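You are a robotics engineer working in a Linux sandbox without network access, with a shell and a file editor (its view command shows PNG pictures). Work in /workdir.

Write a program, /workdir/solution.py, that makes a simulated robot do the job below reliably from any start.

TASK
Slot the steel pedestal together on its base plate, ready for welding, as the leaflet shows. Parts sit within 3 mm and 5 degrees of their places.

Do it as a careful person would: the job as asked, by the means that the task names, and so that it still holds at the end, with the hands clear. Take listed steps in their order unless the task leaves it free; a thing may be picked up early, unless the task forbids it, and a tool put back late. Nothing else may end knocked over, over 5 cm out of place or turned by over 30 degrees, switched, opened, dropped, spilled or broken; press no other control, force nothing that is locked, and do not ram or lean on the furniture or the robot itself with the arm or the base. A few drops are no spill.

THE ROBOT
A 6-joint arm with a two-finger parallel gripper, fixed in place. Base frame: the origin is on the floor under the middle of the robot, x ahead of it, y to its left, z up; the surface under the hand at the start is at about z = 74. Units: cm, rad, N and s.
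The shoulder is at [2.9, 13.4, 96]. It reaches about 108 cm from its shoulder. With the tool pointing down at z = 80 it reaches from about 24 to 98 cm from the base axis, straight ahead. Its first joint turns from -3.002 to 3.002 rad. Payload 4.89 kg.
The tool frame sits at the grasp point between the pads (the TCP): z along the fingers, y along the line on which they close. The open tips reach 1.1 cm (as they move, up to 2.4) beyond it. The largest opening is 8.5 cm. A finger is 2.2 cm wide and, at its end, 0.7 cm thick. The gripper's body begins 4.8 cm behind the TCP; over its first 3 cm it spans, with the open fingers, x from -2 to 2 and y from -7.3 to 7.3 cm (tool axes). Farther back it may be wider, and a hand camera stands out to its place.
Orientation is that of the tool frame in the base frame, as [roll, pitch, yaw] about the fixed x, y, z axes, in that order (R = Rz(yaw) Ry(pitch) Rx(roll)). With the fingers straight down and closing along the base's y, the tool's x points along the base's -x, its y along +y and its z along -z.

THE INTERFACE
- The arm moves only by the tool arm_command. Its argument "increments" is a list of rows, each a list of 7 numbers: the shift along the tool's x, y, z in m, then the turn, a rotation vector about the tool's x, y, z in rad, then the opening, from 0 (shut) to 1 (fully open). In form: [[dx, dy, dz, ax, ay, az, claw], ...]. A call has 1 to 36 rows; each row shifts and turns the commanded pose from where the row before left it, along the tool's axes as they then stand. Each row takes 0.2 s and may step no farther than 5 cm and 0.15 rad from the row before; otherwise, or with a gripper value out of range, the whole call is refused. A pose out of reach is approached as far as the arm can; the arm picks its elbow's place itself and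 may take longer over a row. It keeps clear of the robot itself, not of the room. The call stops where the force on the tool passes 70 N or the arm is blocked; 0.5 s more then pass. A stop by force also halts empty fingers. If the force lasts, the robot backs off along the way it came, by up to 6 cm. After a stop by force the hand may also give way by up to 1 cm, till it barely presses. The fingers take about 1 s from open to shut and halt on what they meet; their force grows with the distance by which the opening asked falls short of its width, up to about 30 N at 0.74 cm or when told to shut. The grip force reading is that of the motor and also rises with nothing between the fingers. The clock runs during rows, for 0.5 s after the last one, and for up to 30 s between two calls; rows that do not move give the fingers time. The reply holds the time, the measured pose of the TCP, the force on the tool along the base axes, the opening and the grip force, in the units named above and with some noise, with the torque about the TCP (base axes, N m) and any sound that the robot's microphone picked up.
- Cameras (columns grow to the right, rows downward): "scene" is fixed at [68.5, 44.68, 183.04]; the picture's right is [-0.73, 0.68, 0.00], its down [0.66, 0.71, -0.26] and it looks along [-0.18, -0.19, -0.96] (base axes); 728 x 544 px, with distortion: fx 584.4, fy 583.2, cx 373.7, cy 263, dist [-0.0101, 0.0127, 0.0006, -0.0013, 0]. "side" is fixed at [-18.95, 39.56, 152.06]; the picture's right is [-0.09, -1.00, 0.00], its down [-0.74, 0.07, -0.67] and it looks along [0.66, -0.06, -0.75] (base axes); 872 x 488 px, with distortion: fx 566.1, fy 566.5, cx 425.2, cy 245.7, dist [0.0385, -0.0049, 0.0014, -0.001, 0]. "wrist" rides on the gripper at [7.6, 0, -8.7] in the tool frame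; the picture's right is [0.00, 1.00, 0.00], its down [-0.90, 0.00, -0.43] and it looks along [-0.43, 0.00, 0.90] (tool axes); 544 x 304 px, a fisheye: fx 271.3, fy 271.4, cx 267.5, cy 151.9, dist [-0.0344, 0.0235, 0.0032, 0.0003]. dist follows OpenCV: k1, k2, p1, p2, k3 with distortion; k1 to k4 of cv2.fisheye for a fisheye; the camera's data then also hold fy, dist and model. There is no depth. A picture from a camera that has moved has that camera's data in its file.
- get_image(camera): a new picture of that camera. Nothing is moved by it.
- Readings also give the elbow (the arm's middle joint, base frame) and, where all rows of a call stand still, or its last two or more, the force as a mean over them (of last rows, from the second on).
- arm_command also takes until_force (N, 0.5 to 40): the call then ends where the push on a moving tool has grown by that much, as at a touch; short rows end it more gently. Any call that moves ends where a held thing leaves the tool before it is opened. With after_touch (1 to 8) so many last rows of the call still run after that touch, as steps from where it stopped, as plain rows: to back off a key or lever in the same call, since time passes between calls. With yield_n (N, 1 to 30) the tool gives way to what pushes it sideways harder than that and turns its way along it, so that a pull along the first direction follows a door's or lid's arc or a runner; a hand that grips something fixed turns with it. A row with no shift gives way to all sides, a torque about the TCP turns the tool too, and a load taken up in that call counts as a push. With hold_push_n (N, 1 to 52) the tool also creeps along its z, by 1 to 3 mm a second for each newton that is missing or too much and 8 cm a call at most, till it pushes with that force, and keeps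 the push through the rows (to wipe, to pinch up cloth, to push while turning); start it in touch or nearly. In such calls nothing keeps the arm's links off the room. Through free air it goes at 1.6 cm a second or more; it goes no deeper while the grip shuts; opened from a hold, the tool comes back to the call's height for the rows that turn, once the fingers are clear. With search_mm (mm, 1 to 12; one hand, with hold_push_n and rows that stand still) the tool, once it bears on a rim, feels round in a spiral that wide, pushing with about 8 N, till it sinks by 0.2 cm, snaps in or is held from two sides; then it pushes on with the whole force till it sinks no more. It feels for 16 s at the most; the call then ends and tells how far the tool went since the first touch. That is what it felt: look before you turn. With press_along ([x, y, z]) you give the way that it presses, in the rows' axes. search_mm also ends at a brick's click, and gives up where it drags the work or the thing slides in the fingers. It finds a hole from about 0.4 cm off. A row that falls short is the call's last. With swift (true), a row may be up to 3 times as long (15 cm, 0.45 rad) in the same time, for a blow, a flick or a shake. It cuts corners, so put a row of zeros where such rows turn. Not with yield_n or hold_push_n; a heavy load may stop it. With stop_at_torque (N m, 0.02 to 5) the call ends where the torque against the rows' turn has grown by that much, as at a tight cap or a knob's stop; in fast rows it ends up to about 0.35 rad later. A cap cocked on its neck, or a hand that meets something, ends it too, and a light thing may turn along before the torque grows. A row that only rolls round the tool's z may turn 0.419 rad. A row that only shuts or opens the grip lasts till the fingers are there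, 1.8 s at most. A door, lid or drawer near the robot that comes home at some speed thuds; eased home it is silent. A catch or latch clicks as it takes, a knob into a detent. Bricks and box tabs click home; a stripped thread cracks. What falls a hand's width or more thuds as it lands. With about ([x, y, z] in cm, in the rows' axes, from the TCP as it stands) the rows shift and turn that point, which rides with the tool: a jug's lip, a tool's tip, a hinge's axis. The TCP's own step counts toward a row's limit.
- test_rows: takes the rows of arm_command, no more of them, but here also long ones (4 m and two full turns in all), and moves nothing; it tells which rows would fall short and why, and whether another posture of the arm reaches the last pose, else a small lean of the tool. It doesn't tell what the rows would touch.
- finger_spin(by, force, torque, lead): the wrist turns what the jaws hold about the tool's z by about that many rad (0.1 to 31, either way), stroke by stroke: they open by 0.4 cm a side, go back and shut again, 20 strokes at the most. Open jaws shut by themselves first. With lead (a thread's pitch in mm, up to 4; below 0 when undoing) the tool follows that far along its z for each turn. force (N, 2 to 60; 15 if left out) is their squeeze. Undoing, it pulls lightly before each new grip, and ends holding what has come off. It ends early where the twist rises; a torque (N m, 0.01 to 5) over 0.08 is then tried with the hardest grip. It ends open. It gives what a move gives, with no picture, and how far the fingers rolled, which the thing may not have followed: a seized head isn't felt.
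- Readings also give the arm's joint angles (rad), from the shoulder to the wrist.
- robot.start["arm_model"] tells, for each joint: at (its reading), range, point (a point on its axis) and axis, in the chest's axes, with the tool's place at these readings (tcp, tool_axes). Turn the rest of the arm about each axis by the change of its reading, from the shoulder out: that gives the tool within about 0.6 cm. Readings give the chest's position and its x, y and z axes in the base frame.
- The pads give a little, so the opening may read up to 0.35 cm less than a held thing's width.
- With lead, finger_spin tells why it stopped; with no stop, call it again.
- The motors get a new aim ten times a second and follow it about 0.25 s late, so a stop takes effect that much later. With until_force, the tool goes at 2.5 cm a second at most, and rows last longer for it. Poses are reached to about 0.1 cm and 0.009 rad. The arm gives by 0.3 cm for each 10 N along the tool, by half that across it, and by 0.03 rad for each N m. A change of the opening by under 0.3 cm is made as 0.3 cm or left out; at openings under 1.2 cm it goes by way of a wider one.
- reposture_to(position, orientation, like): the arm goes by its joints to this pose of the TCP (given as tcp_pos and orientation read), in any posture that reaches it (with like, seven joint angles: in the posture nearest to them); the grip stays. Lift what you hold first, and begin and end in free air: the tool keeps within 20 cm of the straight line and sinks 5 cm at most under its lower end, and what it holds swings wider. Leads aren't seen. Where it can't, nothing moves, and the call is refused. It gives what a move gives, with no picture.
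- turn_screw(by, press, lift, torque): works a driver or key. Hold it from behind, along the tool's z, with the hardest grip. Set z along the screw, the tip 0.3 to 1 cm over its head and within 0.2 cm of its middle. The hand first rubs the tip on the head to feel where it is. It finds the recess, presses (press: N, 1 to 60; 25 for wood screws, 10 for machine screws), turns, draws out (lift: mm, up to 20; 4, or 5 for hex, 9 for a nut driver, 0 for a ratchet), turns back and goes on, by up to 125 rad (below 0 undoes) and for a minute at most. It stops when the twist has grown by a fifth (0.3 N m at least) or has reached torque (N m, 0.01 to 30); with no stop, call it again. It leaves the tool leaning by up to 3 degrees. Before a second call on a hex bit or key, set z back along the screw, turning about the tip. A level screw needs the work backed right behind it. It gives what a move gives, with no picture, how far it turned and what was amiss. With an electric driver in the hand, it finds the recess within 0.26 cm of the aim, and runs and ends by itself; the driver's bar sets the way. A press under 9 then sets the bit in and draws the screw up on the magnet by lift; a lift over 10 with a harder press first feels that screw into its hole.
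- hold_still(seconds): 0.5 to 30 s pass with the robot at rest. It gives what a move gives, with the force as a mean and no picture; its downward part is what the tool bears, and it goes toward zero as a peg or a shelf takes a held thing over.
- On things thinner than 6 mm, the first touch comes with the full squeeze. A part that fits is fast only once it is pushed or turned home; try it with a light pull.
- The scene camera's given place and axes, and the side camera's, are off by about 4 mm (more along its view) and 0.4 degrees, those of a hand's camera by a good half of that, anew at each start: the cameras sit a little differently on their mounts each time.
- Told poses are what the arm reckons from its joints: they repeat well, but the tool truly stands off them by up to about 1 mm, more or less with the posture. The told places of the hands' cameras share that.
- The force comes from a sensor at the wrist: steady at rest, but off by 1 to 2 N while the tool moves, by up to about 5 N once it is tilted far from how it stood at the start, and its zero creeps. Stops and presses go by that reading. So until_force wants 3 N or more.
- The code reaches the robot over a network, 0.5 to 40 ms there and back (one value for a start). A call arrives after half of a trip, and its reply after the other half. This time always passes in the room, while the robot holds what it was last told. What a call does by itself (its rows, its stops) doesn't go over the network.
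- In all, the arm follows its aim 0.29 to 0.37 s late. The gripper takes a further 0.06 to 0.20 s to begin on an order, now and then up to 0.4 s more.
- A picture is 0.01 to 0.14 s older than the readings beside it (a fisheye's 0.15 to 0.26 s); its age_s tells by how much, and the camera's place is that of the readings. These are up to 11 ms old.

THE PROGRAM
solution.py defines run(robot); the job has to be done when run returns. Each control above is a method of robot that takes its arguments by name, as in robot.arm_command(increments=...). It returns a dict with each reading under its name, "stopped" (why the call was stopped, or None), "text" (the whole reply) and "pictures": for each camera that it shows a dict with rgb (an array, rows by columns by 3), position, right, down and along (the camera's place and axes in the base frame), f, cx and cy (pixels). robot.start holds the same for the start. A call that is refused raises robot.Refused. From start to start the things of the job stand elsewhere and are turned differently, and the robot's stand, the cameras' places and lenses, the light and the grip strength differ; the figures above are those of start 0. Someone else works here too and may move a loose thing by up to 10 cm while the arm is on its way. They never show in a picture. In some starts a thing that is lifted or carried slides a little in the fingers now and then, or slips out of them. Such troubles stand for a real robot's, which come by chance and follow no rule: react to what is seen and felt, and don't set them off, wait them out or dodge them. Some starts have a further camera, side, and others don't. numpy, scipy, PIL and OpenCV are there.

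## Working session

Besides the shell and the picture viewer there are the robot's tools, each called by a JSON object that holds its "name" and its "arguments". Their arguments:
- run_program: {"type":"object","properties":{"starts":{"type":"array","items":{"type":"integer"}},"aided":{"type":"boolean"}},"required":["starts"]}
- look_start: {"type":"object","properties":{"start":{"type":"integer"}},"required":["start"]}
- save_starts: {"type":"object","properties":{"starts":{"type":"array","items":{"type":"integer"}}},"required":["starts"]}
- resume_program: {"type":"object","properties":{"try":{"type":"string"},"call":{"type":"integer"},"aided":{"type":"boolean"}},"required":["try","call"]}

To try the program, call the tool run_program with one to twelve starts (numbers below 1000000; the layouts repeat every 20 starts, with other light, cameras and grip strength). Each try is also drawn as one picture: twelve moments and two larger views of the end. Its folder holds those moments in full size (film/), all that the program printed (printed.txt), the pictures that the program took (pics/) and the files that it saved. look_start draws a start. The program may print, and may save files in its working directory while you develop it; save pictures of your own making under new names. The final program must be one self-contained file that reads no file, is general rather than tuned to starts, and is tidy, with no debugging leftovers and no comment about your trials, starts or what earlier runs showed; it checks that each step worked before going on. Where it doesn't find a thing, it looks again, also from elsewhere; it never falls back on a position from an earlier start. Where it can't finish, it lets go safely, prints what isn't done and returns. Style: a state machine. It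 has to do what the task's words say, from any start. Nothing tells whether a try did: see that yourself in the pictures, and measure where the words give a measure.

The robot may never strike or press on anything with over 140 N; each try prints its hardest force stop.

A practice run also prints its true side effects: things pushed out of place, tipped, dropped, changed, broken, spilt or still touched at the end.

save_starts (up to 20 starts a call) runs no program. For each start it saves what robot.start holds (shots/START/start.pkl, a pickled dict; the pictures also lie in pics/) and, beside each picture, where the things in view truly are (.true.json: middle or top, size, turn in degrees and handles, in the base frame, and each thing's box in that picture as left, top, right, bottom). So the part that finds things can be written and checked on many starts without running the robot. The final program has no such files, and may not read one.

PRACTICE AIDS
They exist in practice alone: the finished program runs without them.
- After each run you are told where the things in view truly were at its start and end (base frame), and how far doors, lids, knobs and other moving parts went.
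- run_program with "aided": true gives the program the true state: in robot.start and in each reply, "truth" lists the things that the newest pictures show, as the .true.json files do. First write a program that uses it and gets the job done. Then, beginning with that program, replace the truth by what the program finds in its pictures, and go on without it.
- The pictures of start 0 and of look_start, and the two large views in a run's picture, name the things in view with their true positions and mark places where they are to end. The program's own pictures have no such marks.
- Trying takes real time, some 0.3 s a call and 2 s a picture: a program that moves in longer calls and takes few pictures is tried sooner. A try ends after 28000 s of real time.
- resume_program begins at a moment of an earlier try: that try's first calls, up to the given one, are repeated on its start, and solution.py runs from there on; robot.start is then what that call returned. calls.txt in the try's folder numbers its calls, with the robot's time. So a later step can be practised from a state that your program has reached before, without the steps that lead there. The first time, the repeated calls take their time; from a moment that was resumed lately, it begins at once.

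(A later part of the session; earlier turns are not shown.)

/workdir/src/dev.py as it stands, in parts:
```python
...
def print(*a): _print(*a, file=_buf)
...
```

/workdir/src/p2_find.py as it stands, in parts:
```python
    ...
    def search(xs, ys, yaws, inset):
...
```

```bash
cd /workdir && cat > sm.py <<'E'
import sys,re
for run in sys.argv[1:]:
    L=open(f'runs/{run}/full.txt').read().split('\n'); print('#####',run)
    out=[];touch=0;prob=[];last=''
    for l in L:
        if re.match(r'   \[\d+\] t=\S+ (5|14) at',l) and last=='insert': touch+=1
        if l.startswith('== '): last=l.split()[1]; touch=0
        m=re.match(r'\s+PROBE (.*) (True|False) off (\[.*\]) calls (\d+)',l)
        if m: prob.append((m[1],m[2],eval(m[3]),touch)); touch=0
    line=[]
    D={'long web':.9,'cross rib':2.5,'end plate':.9,'top plate':.5,'wide bush':.9,'lifting lug':.5,'corner boss':.9}
    i=0
    while i<len(prob):
        a=prob[i]
        if a[1]=='False' or i+1==len(prob): line.append(f"{a[0].split()[1]}:GAUGEFAIL{a[2]}"); i+=1; continue
        b=prob[i+1]; i+=2; sl=a[2][2]-D[a[0]]
        line.append(f"{a[0].split()[1]}:{a[3] if a[3]>1 else ''}{'/' if a[3]>1 else ''}{b[3]}"+(f"(sl{sl:.1f})" if abs(sl)>.15 else '')+(f"[{b[2][0]},{b[2][1]}]" if b[3]>2 else '')+('' if b[1]=='True' else 'FAIL'))
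    print(' '.join(line))
    print('scans',sum(l.startswith('== scan') for l in L),'examines',sum(l.startswith('== examine') for l in L),'base',[l.strip()[10:] for l in L if 'move_base' in l][-1:], 'maxF',max([sum(x*x for x in eval(m[1]))**.5 for l in L for m in [re.search(r' F (\[.*?\])',l)] if m]+[0]).__round__(1))
    tr=False
    for l in L:
        if l.startswith(('trouble','CRASH','not done','NOTE')) or 'test_rows' in l or 'limit' in l: print('  ',l[:150]); tr=tr or l.startswith('trouble')
        elif tr and (l.startswith('     find ') and 'None, None' not in l or l.startswith('     plan')): print('  ',l.strip()[:260].replace("'",''))
        elif l.startswith('== inspect'): tr=False
E
python3 sm.py 013_start1 013_start4 013_start11 013_start12 013_start108 012_start7 012_start14 | grep -v "fell short"
```

```text
##### 013_start1
web:1 web:1 rib:1 rib:1 rib:1 plate:5(sl1.9)[-0.01,-0.15] plate:2/1 plate:1 bush:1 bush:1 lug:3[-0.09,0.0] lug:1 boss:1 boss:2 boss:1 boss:1
scans 5 examines 6 base ['([0.01, 0.01], -0.0)'] maxF 6.5
##### 013_start4
web:1 web:1 rib:1 rib:1 rib:1 plate:1(sl1.1) plate:1(sl1.2) plate:1 bush:1 bush:1 lug:1(sl1.7) lug:1 boss:3[0.02,-0.05] boss:1 boss:2 boss:3[0.0,-0.07]
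scans 11 examines 12 base [] maxF 3.2
   trouble: stopped in row 6: the held thing left the tool; the commanded pose is now the measured one
   find (corner boss, [8.4, -18.0, 0.7], corner boss [8.66, -17.64, 0.97] ypr [26.4, -0.0, 90.0], TRUE-exp [-0.08, -0.15, -0.0] at [8.58, -17.8, 0.97] yaw 163.0 tilt 90)
   plan (corner boss [8.66, -17.64, 0.97] ypr [26.4, -0.0, 90.0], (, pick, [9.3, -19.0, 2.6] lean 45 twist -63, w, 2.0, tips, [-0.0, -0.08, -1.4], to, corner boss [0.0, -14.0, 1.25] ypr [80.0, 0.0, 0.0], [-1.6, -13.7, 2.8] lean 45 twist -59))
   trouble: stopped in row 20: the held thing left the tool; the commanded pose is now the measured one
   find (corner boss, [-1.5, -13.8, 0.7], corner boss [1.96, -9.04, 1.25] ypr [4.1, -0.0, 180.0], TRUE-exp [-0.1, -0.21, -0.08] at [1.86, -9.24, 1.17] yaw -40.0 tilt 180)
   plan (corner boss [1.96, -9.04, 1.25] ypr [4.1, -0.0, 180.0], (, pick, [1.8, -10.6, 2.6] lean 45 twist -3, w, 2.0, tips, [0.01, -0.08, -0.88], to, corner boss [24.5, -0.5, 2.37] ypr [-45.0, 10.0, 90.0], [25.4, 0.4, 4.0] lean 45 twist 10))
   find (corner boss, [24.5, -0.5, 0.7], corner boss [24.36, -0.28, 2.37] ypr [-45.2, 0.0, 90.0], TRUE-exp [-0.02, -0.18, -0.0] at [24.34, -0.46, 2.37] yaw -90.0 tilt 90)
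   plan (corner boss [24.36, -0.28, 2.37] ypr [-45.2, 0.0, 90.0], (, pick, [23.3, -1.4, 4.0] lean 45 twist 19, w, 2.0, tips, [-0.0, -0.08, -1.4], to, corner boss [24.5, 4.5, 2.65] ypr [-60.0, 0.0, 0.0], [25.9, 5.3, 4.2] lean 45 twist 20))
   find (corner boss, [24.5, 4.5, 0.7], corner boss [24.5, 4.5, 2.65] ypr [2.3, 0.0, 0.0], TRUE-exp [-0.09, -0.09, -0.08] at [24.41, 4.42, 2.57] yaw -112.0 tilt 0)
   plan (corner boss [24.5, 4.5, 2.65] ypr [2.3, 0.0, 0.0], (, pick, [24.5, 4.5, 4.9] lean 0 twist 3, w, 2.0, tips, [0.0, 0.0, -1.35], to, corner boss [10.3, 5.2, 1.35] ypr [-0.0, 0.0, 0.0], [10.3, 5.2, 3.6] lean 0 twist 16))
##### 013_start11
web:1 web:1 rib:1 rib:1(sl0.6)FAIL rib:1 rib:1 plate:2/1 plate:2/1 plate:2 bush:1 bush:1 lug:1 lug:1 boss:2 boss:3[-0.06,-0.11] boss:1 boss:1(sl0.2)
scans 25 examines 20 base ['([0.02, 0.01], -0.0)'] maxF 2.9
   trouble: stopped in row 6: the held thing left the tool; the commanded pose is now the measured one
   find (end plate, [-33.0, -5.0, 0.7], end plate [-30.92, -5.23, 4.35] ypr [174.1, 0.0, -0.0], TRUE-exp [0.01, 0.08, -0.09] at [-30.91, -5.15, 4.26] yaw -51.0 tilt 0)
   plan (end plate [-30.92, -5.23, 4.35] ypr [174.1, 0.0, -0.0], (, pick, [-30.9, -5.2, 6.5] lean 0 twist -69, w, 0.4, tips, [0.0, 0.0, -3.2], to, end plate [7.77, -0.0, 3.05] ypr [90.0, 0.0, 0.0], [7.8, -0.0, 5.2] lean 0 twist -23))
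   trouble: stopped in row 16: the held thing left the tool; the commanded pose is now the measured one
   find (corner boss, [38.6, -11.6, 0.7], corner boss [38.85, -11.98, 2.65] ypr [3.1, -0.0, 0.0], TRUE-exp [0.02, 0.04, -0.09] at [38.87, -11.94, 2.56] yaw 135.0 tilt 0)
   plan (corner boss [38.85, -11.98, 2.65] ypr [3.1, -0.0, 0.0], (, pick, [38.9, -12.0, 4.9] lean 0 twist 3, w, 2.0, tips, [0.0, 0.0, -1.35], to, corner boss [-10.28, -5.19, 1.35] ypr [30.0, 0.0, 0.0], [-10.3, -5.2, 3.6] lean 0 twist 24))
   trouble: stopped in row 23: the held thing left the tool; the commanded pose is now the measured one
   find (corner boss, [-9.8, -14.0, 0.7], corner boss [-10.28, -13.66, 1.25] ypr [1.0, -0.0, 180.0], TRUE-exp [0.07, 0.07, -0.09] at [-10.2, -13.59, 1.16] yaw 105.0 tilt 180)
   plan (corner boss [-10.28, -13.66, 1.25] ypr [1.0, -0.0, 180.0], (, pick, [-10.5, -15.2, 2.6] lean 45 twist 2, w, 2.0, tips, [0.01, -0.08, -0.88], to, corner boss [-28.0, -1.5, 2.37] ypr [0.0, 10.0, 90.0], [-28.0, -0.2, 4.0] lean 45 twist 6))
   find (corner boss, [-28.0, -1.5, 0.7], corner boss [-27.91, -1.58, 2.37] ypr [-0.1, 0.0, 90.0], TRUE-exp [0.04, 0.03, -0.01] at [-27.87, -1.55, 2.36] yaw 135.0 tilt 90)
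   plan (corner boss [-27.91, -1.58, 2.37] ypr [-0.1, 0.0, 90.0], (, pick, [-27.9, -3.1, 4.0] lean 45 twist 12, w, 2.0, tips, [-0.0, -0.08, -1.4], to, corner boss [-28.0, 4.5, 2.65] ypr [-10.0, 0.0, 0.0], [-27.7, 6.1, 4.2] lean 45 twist 11))
   find (corner boss, [-28.0, 4.5, 0.7], corner boss [-27.94, 4.52, 2.65] ypr [5.0, 0.0, 0.0], TRUE-exp [0.01, 0.09, -0.09] at [-27.93, 4.6, 2.56] yaw 142.0 tilt 0)
   plan (corner boss [-27.94, 4.52, 2.65] ypr [5.0, 0.0, 0.0], (, pick, [-27.9, 4.5, 4.9] lean 0 twist -5, w, 2.0, tips, [0.0, 0.0, -1.35], to, corner boss [-10.28, -5.19, 1.35] ypr [-40.0, 0.0, 0.0], [-10.3, -5.2, 3.6] lean 0 twist 24))
##### 013_start12
web:1 web:1 rib:1(sl0.4) rib:1(sl2.0) rib:1 plate:2/31(sl0.4)[0.0,-0.3]FAIL plate:2/1 plate:2/5[0.02,-0.06] plate:1 bush:1 bush:2 lug:1 lug:1 boss:1 boss:10(sl1.1)[-0.05,-0.12] boss:2 boss:1
scans 8 examines 7 base ['([0.28, 0.03], -0.1)'] maxF 11.8
##### 013_start108
web:1 web:1 rib:1 rib:1 rib:1 plate:1(sl2.0) plate:2/1(sl0.3) plate:1 bush:1 bush:1 lug:1 lug:1 boss:1 boss:1 boss:1 boss:1
scans 5 examines 11 base ['([0.01, 0.01], 0.0)'] maxF 3.5
   trouble: stopped in row 10: the held thing left the tool; the commanded pose is now the measured one
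   find (top plate, [11.6, -11.4, 0.7], top plate [11.51, -11.47, 1.09] ypr [-1.4, -5.6, 0.3], TRUE-exp [-0.12, -0.04, -0.01] at [11.39, -11.51, 1.09] yaw -46.0 tilt 6)
   plan (top plate [11.51, -11.47, 1.09] ypr [-1.4, -5.6, 0.3], (, pick, [13.1, -11.5, 2.4] lean 6 twist 71, w, 5.6, tips, [1.7, 0.0, -1.05], to, top plate [0.0, 0.0, 6.25] ypr [0.0, 0.0, 0.0], [1.7, 0.0, 7.4] lean 0 twist 82))
   find (top plate, [11.5, -11.5, 0.7], top plate [6.28, -11.82, 0.25] ypr [-0.5, -0.0, 0.0], TRUE-exp [-0.05, -0.04, -0.06] at [6.23, -11.86, 0.19] yaw -46.0 tilt 0)
   plan (top plate [6.28, -11.82, 0.25] ypr [-0.5, -0.0, 0.0], (, pick, [8.0, -11.8, 2.0] lean 0 twist 73, w, 5.6, tips, [1.7, 0.0, -0.48], to, top plate [0.0, 0.0, 6.25] ypr [0.0, 0.0, 0.0], [1.7, 0.0, 8.0] lean 0 twist 82))
##### 012_start7
web:2 web:2 rib:1 rib:1 rib:1 plate:2/1 plate:2/1 plate:1 bush:1 bush:1 lug:1 lug:1 boss:1 boss:1 boss:1 boss:1
scans 16 examines 10 base [] maxF 4.5
##### 012_start14
web:1 web:1 rib:1 rib:1 rib:1 plate:2/1 plate:2/1 plate:2 bush:1 bush:1 lug:1 lug:1 boss:1
scans 16 examines 7 base ['([0.02, -0.04], -0.0)'] maxF 2.6
   not done: a corner boss is not in its place
   not done: a corner boss is not in its place
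   not done: a corner boss is not in its place
```

```bash
cd /workdir && f=runs/013_start11/full.txt; n=$(grep -n -m1 "PROBE.*False" $f | cut -d: -f1); sed -n "$((n-12)),$((n+14))p" $f | cut -c1-200; echo; f=runs/013_start12/full.txt; n=$(grep -n -m1 "PROBE.*False" $f | cut -d: -f1); sed -n "$((n-46)),$((n+22))p" $f | cut -c1-160
```

```text
== approach cross rib call 139 t=244.4 w=1.28
   [141] pic wrist tcp [24.44, 2.01, 9.15] TRUE-exp [0.03, 0.0, -0.04] at [24.53, 2.0, 2.86] yaw -45.0 tilt 0
     fit_edges ([0.011, -0.012, -0.0, -0.004, 0.0, -0.0], 0.86)
== grasp cross rib call 141 t=249.1 w=1.88
   [143] t=252.8 5 at [24.52, 1.99, 4.67] F [0.3, 0.0, 0.6] M [0.0, 0.04, -0.04] w 1.88 | None
== carry cross rib call 145 t=256.0 w=0.4
   [147] pic wrist tcp [0.01, 0.03, 13.57] TRUE-exp [0.06, 0.05, -0.05] at [0.06, 0.05, 11.76] yaw 45.0 tilt 1
     fit_edges ([0.024, 0.006, 1.0, -0.0], 0.93)
== insert cross rib call 147 t=260.6 w=0.4
   [150] t=269.8 5 at [0.02, 0.7, 8.36] F [0.0, 0.1, 0.4] M [-0.05, 0.02, -0.02] w 0.4 | r 31: F
     PROBE cross rib True off [0.02, 0.08, 3.1] calls 3
   [152] t=275.4 5 at [-0.03, -0.03, 5.31] F [0.1, 0.5, -0.3] M [-0.04, -0.05, -0.02] w 0.4 | None
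     PROBE cross rib False off [-0.03, -0.04, 0.05] calls 2
== put_aside cross rib call 153 t=278.2 w=0.4
== carry cross rib call 154 t=278.2 w=0.4
== set_down cross rib call 155 t=282.0 w=0.4
   [156] t=287.5 4 at [24.56, -0.54, 5.63] F [0.6, 0.4, 0.4] M [-0.02, 0.04, -0.02] w 0.4 | r 25: F
== release cross rib call 156 t=287.5 w=0.4
   [157] t=289.2  at [24.56, -0.54, 5.63] F [0.3, 0.4, 0.7] M [-0.03, 0.05, -0.02] w 1.28 | None
   [158] t=290.7  at [24.51, -0.56, 9.63] F [0.3, 1.0, -0.4] M [-0.13, 0.04, -0.01] w 1.28 | None
== examine  call 158 t=290.7 w=1.28 lead 1.00 [24.5, -0.5, 0.7]
   [160] pic wrist tcp [22.65, -2.02, 14.44] 
   [162] pic wrist tcp [24.5, -2.8, 14.42] 
   [164] pic wrist tcp [26.23, -1.95, 14.33] 
     find ('cross rib', [24.5, -0.5, 0.7], 'cross rib [24.53, -0.59, 3.9] ypr [-0.2, -0.0, -0.0]', 'TRUE-exp [0.07, 0.12, -0.04] at [24.6, -0.47, 3.86] yaw -45.0 tilt 0')
     plan ('cross rib [24.53, -0.59, 3.9] ypr [-0.2, -0.0, -0.0]', ('', 'pick', '[24.5, -0.6, 5.6] lean 0 twist 53', 'w', 0.4, 'tips', [0.0, 0.0, -3.2], 'to', 'cross rib [0.0, -0.0, 3.5] ypr [90.0, 0.
== approach cross rib call 165 t=298.6 w=8.53

   [199] pic wrist tcp [-7.73, -0.05, 13.53] TRUE-exp [-0.05, -0.01, -0.45] at [-7.79, -0.09, 10.88] yaw -135.0 tilt 0
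     fit_edges ([-0.02, 0.033, 1.0, 0.0], 0.9)
== insert end plate call 199 t=351.6 w=0.4
   [203] t=363.1 5 at [-8.33, 0.13, 6.78] F [0.1, -0.7, -0.4] M [0.11, 0.0, 0.02] w 0.4 | None
   [204] t=364.4 5 at [-8.34, 0.12, 6.58] F [0.1, -0.4, 0.6] M [0.05, 0.0, 0.02] w 0.4 | r 4: F
     PROBE end plate True off [0.03, 0.09, 1.33] calls 5
   [209] t=370.2 5 at [-7.78, 0.01, 6.82] F [-0.9, -1.6, -1.2] M [0.0, 0.08, 0.01] w 0.4 | r 4: F
   [211] t=372.7 5 at [-7.72, 0.23, 6.98] F [-0.1, -0.4, 1.0] M [0.07, -0.05, 0.0] w 0.4 | r 4: F
   [214] t=377.0 5 at [-7.82, 0.03, 6.09] F [0.7, -1.2, 1.3] M [0.05, 0.0, 0.05] w 0.4 | r 7: F
   [215] t=378.6 14 at [-7.83, 0.05, 6.06] F [0.9, -1.1, 1.6] M [0.08, 0.0, 0.04] w 0.4 | r 6: F
   [220] t=384.6 5 at [-7.66, 0.08, 6.87] F [-0.8, 0.1, -0.2] M [0.1, 0.01, 0.02] w 0.4 | r 4: F
   [223] t=389.0 5 at [-7.78, -0.01, 6.07] F [0.7, -0.1, 0.9] M [0.06, 0.05, 0.02] w 0.4 | r 7: F
   [224] t=390.5 14 at [-7.78, -0.01, 6.07] F [0.3, -0.4, 2.1] M [0.05, 0.04, 0.01] w 0.4 | r 5: F
   [229] t=396.5 5 at [-7.85, 0.07, 6.85] F [0.3, -1.5, 0.4] M [0.08, 0.05, 0.01] w 0.4 | r 3: F
   [231] t=399.0 5 at [-7.72, 0.15, 6.92] F [-0.2, -0.2, 0.4] M [0.05, 0.04, 0.01] w 0.4 | r 3: F
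   [234] t=402.7 5 at [-7.84, -0.01, 6.81] F [0.9, -0.7, -1.2] M [0.12, -0.01, 0.02] w 0.4 | r 4: F
   [237] t=406.3 5 at [-7.68, -0.08, 6.93] F [-0.1, 1.3, 0.5] M [0.09, 0.06, 0.0] w 0.4 | r 4: F
   [242] t=412.0 5 at [-7.73, 0.29, 6.97] F [0.1, -0.3, 0.6] M [0.09, -0.04, 0.02] w 0.4 | r 3: F
   [244] t=414.4 5 at [-8.0, 0.01, 6.97] F [0.0, -0.7, 0.1] M [0.1, -0.04, 0.01] w 0.4 | r 3: F
   [247] t=417.9  at [-7.64, 0.01, 6.98] F [-6.4, 5.6, -1.3] M [0.13, 0.02, -0.01] w 0.4 | None
   [248] t=419.0  at [-7.63, 0.02, 7.05] F [-8.7, 7.5, -0.6] M [0.25, 0.11, -0.03] w 0.4 | None
   [249] t=420.2 5 at [-7.68, 0.08, 6.92] F [-1.1, -0.2, -0.2] M [0.18, -0.04, 0.0] w 0.4 | r 3: F
   [252] t=423.8 5 at [-7.81, -0.24, 6.96] F [-0.1, -0.6, 0.4] M [0.08, -0.05, 0.01] w 0.4 | r 3: F
   [257] t=429.4 5 at [-7.87, 0.2, 6.95] F [0.4, -0.5, 0.7] M [0.12, 0.01, 0.02] w 0.4 | r 3: F
   [260] t=433.0 5 at [-7.65, 0.24, 6.97] F [-0.1, -0.3, 0.5] M [0.13, 0.03, -0.01] w 0.4 | r 3: F
   [264] t=437.6 5 at [-8.01, 0.11, 6.98] F [0.3, -0.8, 0.3] M [0.12, 0.02, 0.0] w 0.4 | r 3: F
   [266] t=440.0  at [-7.65, 0.15, 6.97] F [-6.4, 5.8, -1.4] M [0.12, 0.03, -0.02] w 0.4 | None
   [267] t=441.1  at [-7.64, 0.13, 7.0] F [-7.1, 7.8, -1.7] M [0.24, 0.1, -0.04] w 0.4 | None
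   [268] t=442.2  at [-7.58, 0.12, 6.99] F [-8.9, 7.7, 0.8] M [0.2, 0.12, -0.03] w 0.4 | None
   [269] t=443.4 5 at [-7.59, 0.13, 6.93] F [-1.7, -0.3, -0.3] M [0.16, -0.05, -0.01] w 0.4 | r 3: F
   [274] t=449.0 5 at [-7.95, -0.16, 6.96] F [-0.1, -0.8, 0.8] M [0.13, -0.02, 0.01] w 0.4 | r 3: F
   [277] t=452.6 5 at [-7.61, -0.01, 6.87] F [-0.7, -0.2, -0.2] M [0.17, 0.03, 0.01] w 0.4 | r 3: F
   [282] t=458.4 5 at [-7.88, -0.26, 6.96] F [0.2, -0.8, 0.0] M [0.13, 0.03, 0.01] w 0.4 | r 3: F
   [285] t=461.9 5 at [-7.69, -0.19, 6.97] F [-0.5, -0.5, 0.2] M [0.07, -0.06, 0.0] w 0.4 | r 3: F
   [288] t=465.5 5 at [-7.96, 0.28, 6.98] F [0.1, -1.1, 0.4] M [0.2, -0.01, 0.01] w 0.4 | r 3: F
   [291] t=469.1 5 at [-7.58, 0.24, 6.97] F [-0.6, 0.3, 0.3] M [0.07, -0.02, -0.01] w 0.4 | r 3: F
   [294] t=472.6 5 at [-7.95, -0.23, 6.95] F [0.2, -0.9, 0.6] M [0.16, 0.02, 0.01] w 0.4 | r 3: F
   [296] t=475.1 5 at [-7.58, -0.16, 6.96] F [-0.7, -0.3, 1.1] M [0.05, -0.02, 0.0] w 0.4 | r 3: F
   [301] t=480.8 5 at [-7.76, 0.27, 6.96] F [0.5, -0.6, 0.4] M [0.11, 0.03, 0.02] w 0.4 | r 3: F
   [305] t=485.5 5 at [-8.09, 0.03, 6.96] F [0.5, -0.7, 0.7] M [0.12, 0.07, 0.0] w 0.4 | r 3: F
   [306] t=486.8  at [-7.59, 0.03, 6.94] F [-3.8, 3.6, 0.1] M [0.05, 0.01, -0.01] w 0.4 | None
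   [307] t=487.9  at [-7.58, 0.03, 6.96] F [-6.4, 5.7, -1.0] M [0.14, 0.06, -0.01] w 0.4 | None
   [308] t=488.9  at [-7.56, 0.01, 7.02] F [-7.1, 8.1, -1.0] M [0.2, 0.17, -0.04] w 0.4 | None
   [309] t=490.0  at [-7.44, 0.04, 7.01] F [-9.0, 7.4, 0.6] M [0.33, 0.15, 0.1] w 0.4 | None
   [310] t=491.3 5 at [-7.39, 0.06, 6.9] F [-1.1, 0.9, -0.5] M [0.13, 0.02, 0.04] w 0.4 | r 4: F
   [312] t=493.8 5 at [-7.77, -0.27, 6.97] F [-0.3, -1.0, 0.7] M [0.14, -0.03, 0.01] w 0.4 | r 3: F
     PROBE end plate False off [0.0, -0.3, 1.72] calls 108
== put_aside end plate call 313 t=496.3 w=0.4
== carry end plate call 314 t=496.3 w=0.4
== set_down end plate call 315 t=500.6 w=0.4
   [316] t=505.0 4 at [24.55, -0.47, 7.37] F [-0.2, -0.6, 1.2] M [0.09, -0.06, 0.02] w 0.4 | r 19: F
== release end plate call 316 t=505.0 w=0.4
   [317] t=506.4  at [24.55, -0.47, 7.37] F [-0.5, -0.6, 0.1] M [0.09, -0.08, 0.01] w 1.27 | None
   [318] t=507.9  at [24.56, -0.46, 11.33] F [0.0, -0.7, 0.5] M [0.11, -0.02, -0.01] w 1.27 | None
== examine  call 318 t=507.9 w=1.27 lead 1.00 [24.5, -0.5, 0.7]
   [320] pic wrist tcp [22.72, -1.96, 14.68] 
   [322] pic wrist tcp [24.52, -2.75, 14.68] 
   [324] pic wrist tcp [26.29, -1.95, 14.61] 
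     find ('end plate', [24.5, -0.5, 0.7], 'end plate [24.56, -0.46, 4.35] ypr [0.1, -0.0, 0.0]', 'TRUE-exp [-0.03, 0.02, -0.07] at [24.53, -0.44, 4.28] yaw 135
     plan ('end plate [24.56, -0.46, 4.35] ypr [0.1, -0.0, 0.0]', ('', 'pick', '[24.6, -0.5, 6.5] lean 0 twist 54', 'w', 0.4, 'tips', [0.0, 0.0, -3.2], 'to', 'e
== approach end plate call 325 t=515.8 w=8.53
   [327] pic wrist tcp [24.5, -0.46, 10.94] TRUE-exp [-0.03, 0.02, -0.07] at [24.53, -0.44, 4.28] yaw 135.0 tilt 0
     fit_edges ([-0.016, 0.01, -0.0, 0.012, 0.0, -0.0], 0.79)
== grasp end plate call 327 t=522.8 w=1.95
   [329] t=526.5 5 at [24.52, -0.49, 6.46] F [-0.5, -0.8, 1.4] M [0.12, -0.08, 0.02] w 1.95 | None
== carry end plate call 331 t=529.8 w=0.4
   [333] pic wrist tcp [7.75, -0.0, 13.46] TRUE-exp [-0.05, -0.05, 0.03] at [7.7, -0.02, 11.38] yaw -135.0 tilt 0
     fit_edges ([0.306, 0.025, 1.0, -0.002], 0.88)
     move_base ([0.31, 0.03], -0.1)
```

```bash
cd /workdir && f=runs/013_start108/full.txt; n=$(grep -n -m1 "^trouble" $f | cut -d: -f1); sed -n "$((n-3)),$((n+22))p" $f | cut -c1-200; f=runs/013_start12/full.txt; n=$(grep -n "== insert corner" $f | sed -n 2p | cut -d: -f1); sed -n "$((n-4)),$((n+16))p" $f | cut -c1-160;  f=runs/013_start1/full.txt; n=$(grep -n "== insert end" $f | sed -n 1p | cut -d: -f1); sed -n "$((n-3)),$((n+26))p" $f | cut -c1-160
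```

```text
   [228] t=395.8 5 at [31.21, -10.99, 3.73] F [-0.5, 0.1, -0.3] M [-0.01, -0.05, 0.02] w 7.08 | None
== carry top plate call 230 t=399.0 w=5.61
   [231] t=401.8  at [5.53, -11.82, 6.77] F [-0.9, 0.7, -1.0] M [-0.09, -0.13, -0.01] w 0.63 | r 10: the held thing left the tool
trouble: stopped in row 10: the held thing left the tool; the commanded pose is now the measured one
== recover top plate call 231 t=401.8 w=0.63
== examine  call 233 t=404.8 w=1.56 lead 1.00 [5.5, -11.8, 0.7]
   [235] pic wrist tcp [3.82, -13.2, 12.91] 
   [237] pic wrist tcp [5.55, -14.06, 12.9] 
   [239] pic wrist tcp [7.32, -13.22, 12.87] 
     find ('top plate', [5.5, -11.8, 0.7], None, None)
== examine  call 239 t=412.2 w=8.52 lead 1.00 [29.6, -11.0, 0.7]
   [241] pic wrist tcp [27.81, -12.34, 12.92] 
   [243] pic wrist tcp [29.58, -13.16, 12.94] 
   [245] pic wrist tcp [31.36, -12.31, 12.9] 
     find ('top plate', [29.6, -11.0, 0.7], None, None)
== scan  call 245 t=423.1 w=8.52 lead 0.62 [2.0, -13.0, 0.7]
   [247] pic wrist tcp [1.99, -17.91, 18.11] 
     sightings ('top plate', [(0.72, [12.0, -11.0], 0.0), (0.4, [6.0, -12.0], 0.0), (0.29, [7.0, -12.0], 0.0), (0.29, [14.0, -11.0], 0.0), (0.25, [11.0, -3.0], 0.0)])
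== examine  call 247 t=428.7 w=8.52 lead 0.72 [11.6, -11.4, 0.7]
   [249] pic wrist tcp [9.81, -12.75, 12.91] 
   [251] pic wrist tcp [11.57, -13.67, 12.88] 
   [253] pic wrist tcp [13.38, -12.75, 12.88] 
     find ('top plate', [11.6, -11.4, 0.7], 'top plate [11.51, -11.47, 1.09] ypr [-1.4, -5.6, 0.3]', 'TRUE-exp [-0.12, -0.04, -0.01] at [11.39, -11.51, 1.09] yaw -46.0 tilt 6')
     plan ('top plate [11.51, -11.47, 1.09] ypr [-1.4, -5.6, 0.3]', ('', 'pick', '[13.1, -11.5, 2.4] lean 6 twist 71', 'w', 5.6, 'tips', [1.7, 0.0, -1.05], 'to', 'top plate [0.0, 0.0, 6.25] ypr [0.0, 
== approach top plate call 254 t=436.8 w=8.52
   [256] pic wrist tcp [12.63, -11.52, 6.85] TRUE-exp [-5.28, -0.39, -0.91] at [6.23, -11.86, 0.19] yaw -46.0 tilt 0
   [518] t=834.1 5 at [35.16, -18.61, 3.5] F [-0.2, 0.0, 0.5] M [0.01, -0.04, 0.03] w 3.48 | None
== carry corner boss call 520 t=837.3 w=2.0
   [522] pic wrist tcp [10.62, -5.14, 7.56] TRUE-exp [-0.0, -0.03, -1.04] at [10.67, -5.25, 4.28] yaw 112.0 tilt 1
     fit_edges ([0.027, -0.024, 1.0, -0.0], 0.65)
== insert corner boss call 522 t=841.0 w=2.0
   [524] t=845.8 5 at [11.12, -5.38, 5.55] F [0.3, -0.5, 0.5] M [0.09, 0.04, 0.03] w 2.0 | r 14: F
     PROBE corner boss True off [0.05, -0.0, 1.96] calls 2
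   [527] t=849.6 5 at [10.5, -5.09, 5.45] F [-0.1, -0.6, 0.3] M [0.07, 0.11, 0.02] w 2.0 | r 5: F
   [530] t=853.7 5 at [10.5, -5.23, 5.4] F [0.2, 0.1, -0.2] M [0.09, 0.0, 0.02] w 2.0 | r 6: F
   [535] t=859.8 5 at [10.53, -5.15, 5.4] F [-1.1, -0.9, -0.2] M [0.19, 0.05, 0.01] w 2.0 | r 5: F
   [537] t=862.8 5 at [10.48, -5.12, 5.44] F [-0.7, -1.1, 1.3] M [0.03, -0.02, 0.03] w 2.0 | r 6: F
   [540] t=866.6 5 at [10.56, -4.97, 5.51] F [0.1, -0.8, 0.6] M [0.13, -0.03, 0.03] w 2.0 | r 5: F
   [542] t=869.6 5 at [10.56, -5.25, 5.44] F [0.1, -0.4, -0.4] M [0.13, 0.09, 0.01] w 2.0 | r 6: F
   [545] t=873.7 5 at [10.5, -5.19, 5.4] F [-0.1, -1.1, -0.5] M [0.05, -0.04, 0.02] w 2.0 | r 6: F
   [550] t=879.7 5 at [10.72, -5.0, 5.54] F [0.3, -0.7, 1.7] M [0.1, 0.0, 0.03] w 2.0 | r 4: F
   [552] t=882.4 5 at [10.44, -5.03, 5.53] F [0.4, -0.6, 0.8] M [0.1, 0.0, 0.03] w 2.0 | r 5: F
   [554] t=886.1 5 at [10.49, -5.24, 4.65] F [0.5, -0.7, 1.3] M [0.11, -0.08, 0.02] w 2.0 | r 9: F
     PROBE corner boss True off [-0.05, -0.12, 1.06] calls 30
== release corner boss call 554 t=886.1 w=2.0
   [555] t=887.6  at [10.5, -5.23, 4.66] F [0.3, -0.6, 0.4] M [0.09, 0.01, 0.03] w 2.95 | None
   [556] t=889.0  at [10.43, -5.29, 8.65] F [0.3, -0.4, 0.4] M [0.06, 0.02, 0.0] w 2.95 | None
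== carry end plate call 175 t=320.4 w=0.4
   [177] pic wrist tcp [-7.73, -0.03, 13.3] TRUE-exp [-0.0, 0.24, -1.89] at [-7.72, 0.21, 9.36] yaw -135.0 tilt 0
     fit_edges ([-0.018, -0.011, 1.0, -0.0], 0.89)
== insert end plate call 177 t=324.8 w=0.4
   [179] t=332.9 5 at [-8.4, -0.03, 7.9] F [0.3, 0.1, 0.5] M [-0.01, 0.02, 0.03] w 0.4 | r 31: F
     PROBE end plate True off [-0.04, -0.04, 2.8] calls 2
   [182] t=336.9 5 at [-7.77, -0.03, 7.83] F [-0.9, -0.4, -0.4] M [-0.03, 0.06, 0.03] w 0.4 | r 5: F
   [184] t=339.6 5 at [-7.75, 0.19, 7.92] F [0.2, 0.0, 0.1] M [0.0, -0.01, 0.02] w 0.4 | r 4: F
   [188] t=344.7 5 at [-7.87, -0.02, 7.86] F [-0.4, -0.8, 0.0] M [-0.01, 0.05, 0.02] w 0.4 | r 5: F
   [192] t=349.4  at [-7.68, -0.01, 8.33] F [-4.7, 4.5, -0.5] M [0.05, 0.1, 0.0] w 0.4 | None
   [193] t=350.9 5 at [-7.7, 0.02, 7.86] F [-3.5, 2.7, 0.2] M [0.05, 0.08, 0.01] w 0.4 | r 5: F
   [197] t=356.9 5 at [-7.77, -0.13, 7.01] F [0.0, 1.1, 0.7] M [-0.02, 0.05, 0.01] w 0.4 | r 9: F
     PROBE end plate True off [-0.01, -0.15, 1.91] calls 18
== release end plate call 197 t=356.9 w=0.4
   [198] t=358.4  at [-7.77, -0.13, 7.01] F [0.2, 0.2, 0.6] M [-0.03, 0.01, 0.0] w 1.28 | None
   [199] t=360.1  at [-7.73, -0.21, 10.97] F [0.0, -0.4, -0.3] M [0.05, -0.02, 0.0] w 1.28 | None
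== inspect  call 199 t=360.1 w=1.28
   [201] pic wrist tcp [-7.7, -0.21, 15.0] TRUE-exp [0.04, 0.06, -0.09] at [-7.72, 0.07, 2.96] yaw -135.0 tilt 0
     fit_edges ([0.032, -0.03, -0.0, 0.005, 0.0, -0.0], 1.0)
     plan ('end plate [-33.0, -5.0, 3.45] ypr [0.0, 0.0, 0.0]', ('', 'pick', '[-33.0, -5.0, 5.6] lean 0 twist -69', 'w', 0.4, 'tips', [0.0, 0.0, -3.2], 'to', 'e
== approach end plate call 202 t=361.4 w=1.28
   [204] pic wrist tcp [-32.92, -4.97, 10.09] TRUE-exp [0.04, 0.03, -0.09] at [-32.96, -4.97, 3.36] yaw -45.0 tilt 0
     fit_edges ([0.029, -0.025, 0.0, 0.006, 0.0, 0.0], 1.0)
== grasp end plate call 204 t=366.1 w=1.88
   [207] t=370.9 5 at [-33.08, -4.97, 5.53] F [0.2, 0.1, 0.4] M [-0.02, 0.0, 0.03] w 1.88 | None
== carry end plate call 209 t=374.1 w=0.4
   [211] pic wrist tcp [7.7, 0.07, 13.34] TRUE-exp [0.06, 0.15, -0.11] at [7.76, 0.15, 11.16] yaw -135.0 tilt 0
     fit_edges ([-0.001, -0.022, 1.0, 0.001], 0.84)
== insert end plate call 211 t=379.7 w=0.4
   [213] t=389.0 5 at [8.34, 0.09, 6.48] F [0.3, 0.0, -0.9] M [0.0, 0.02, 0.01] w 0.4 | None
```

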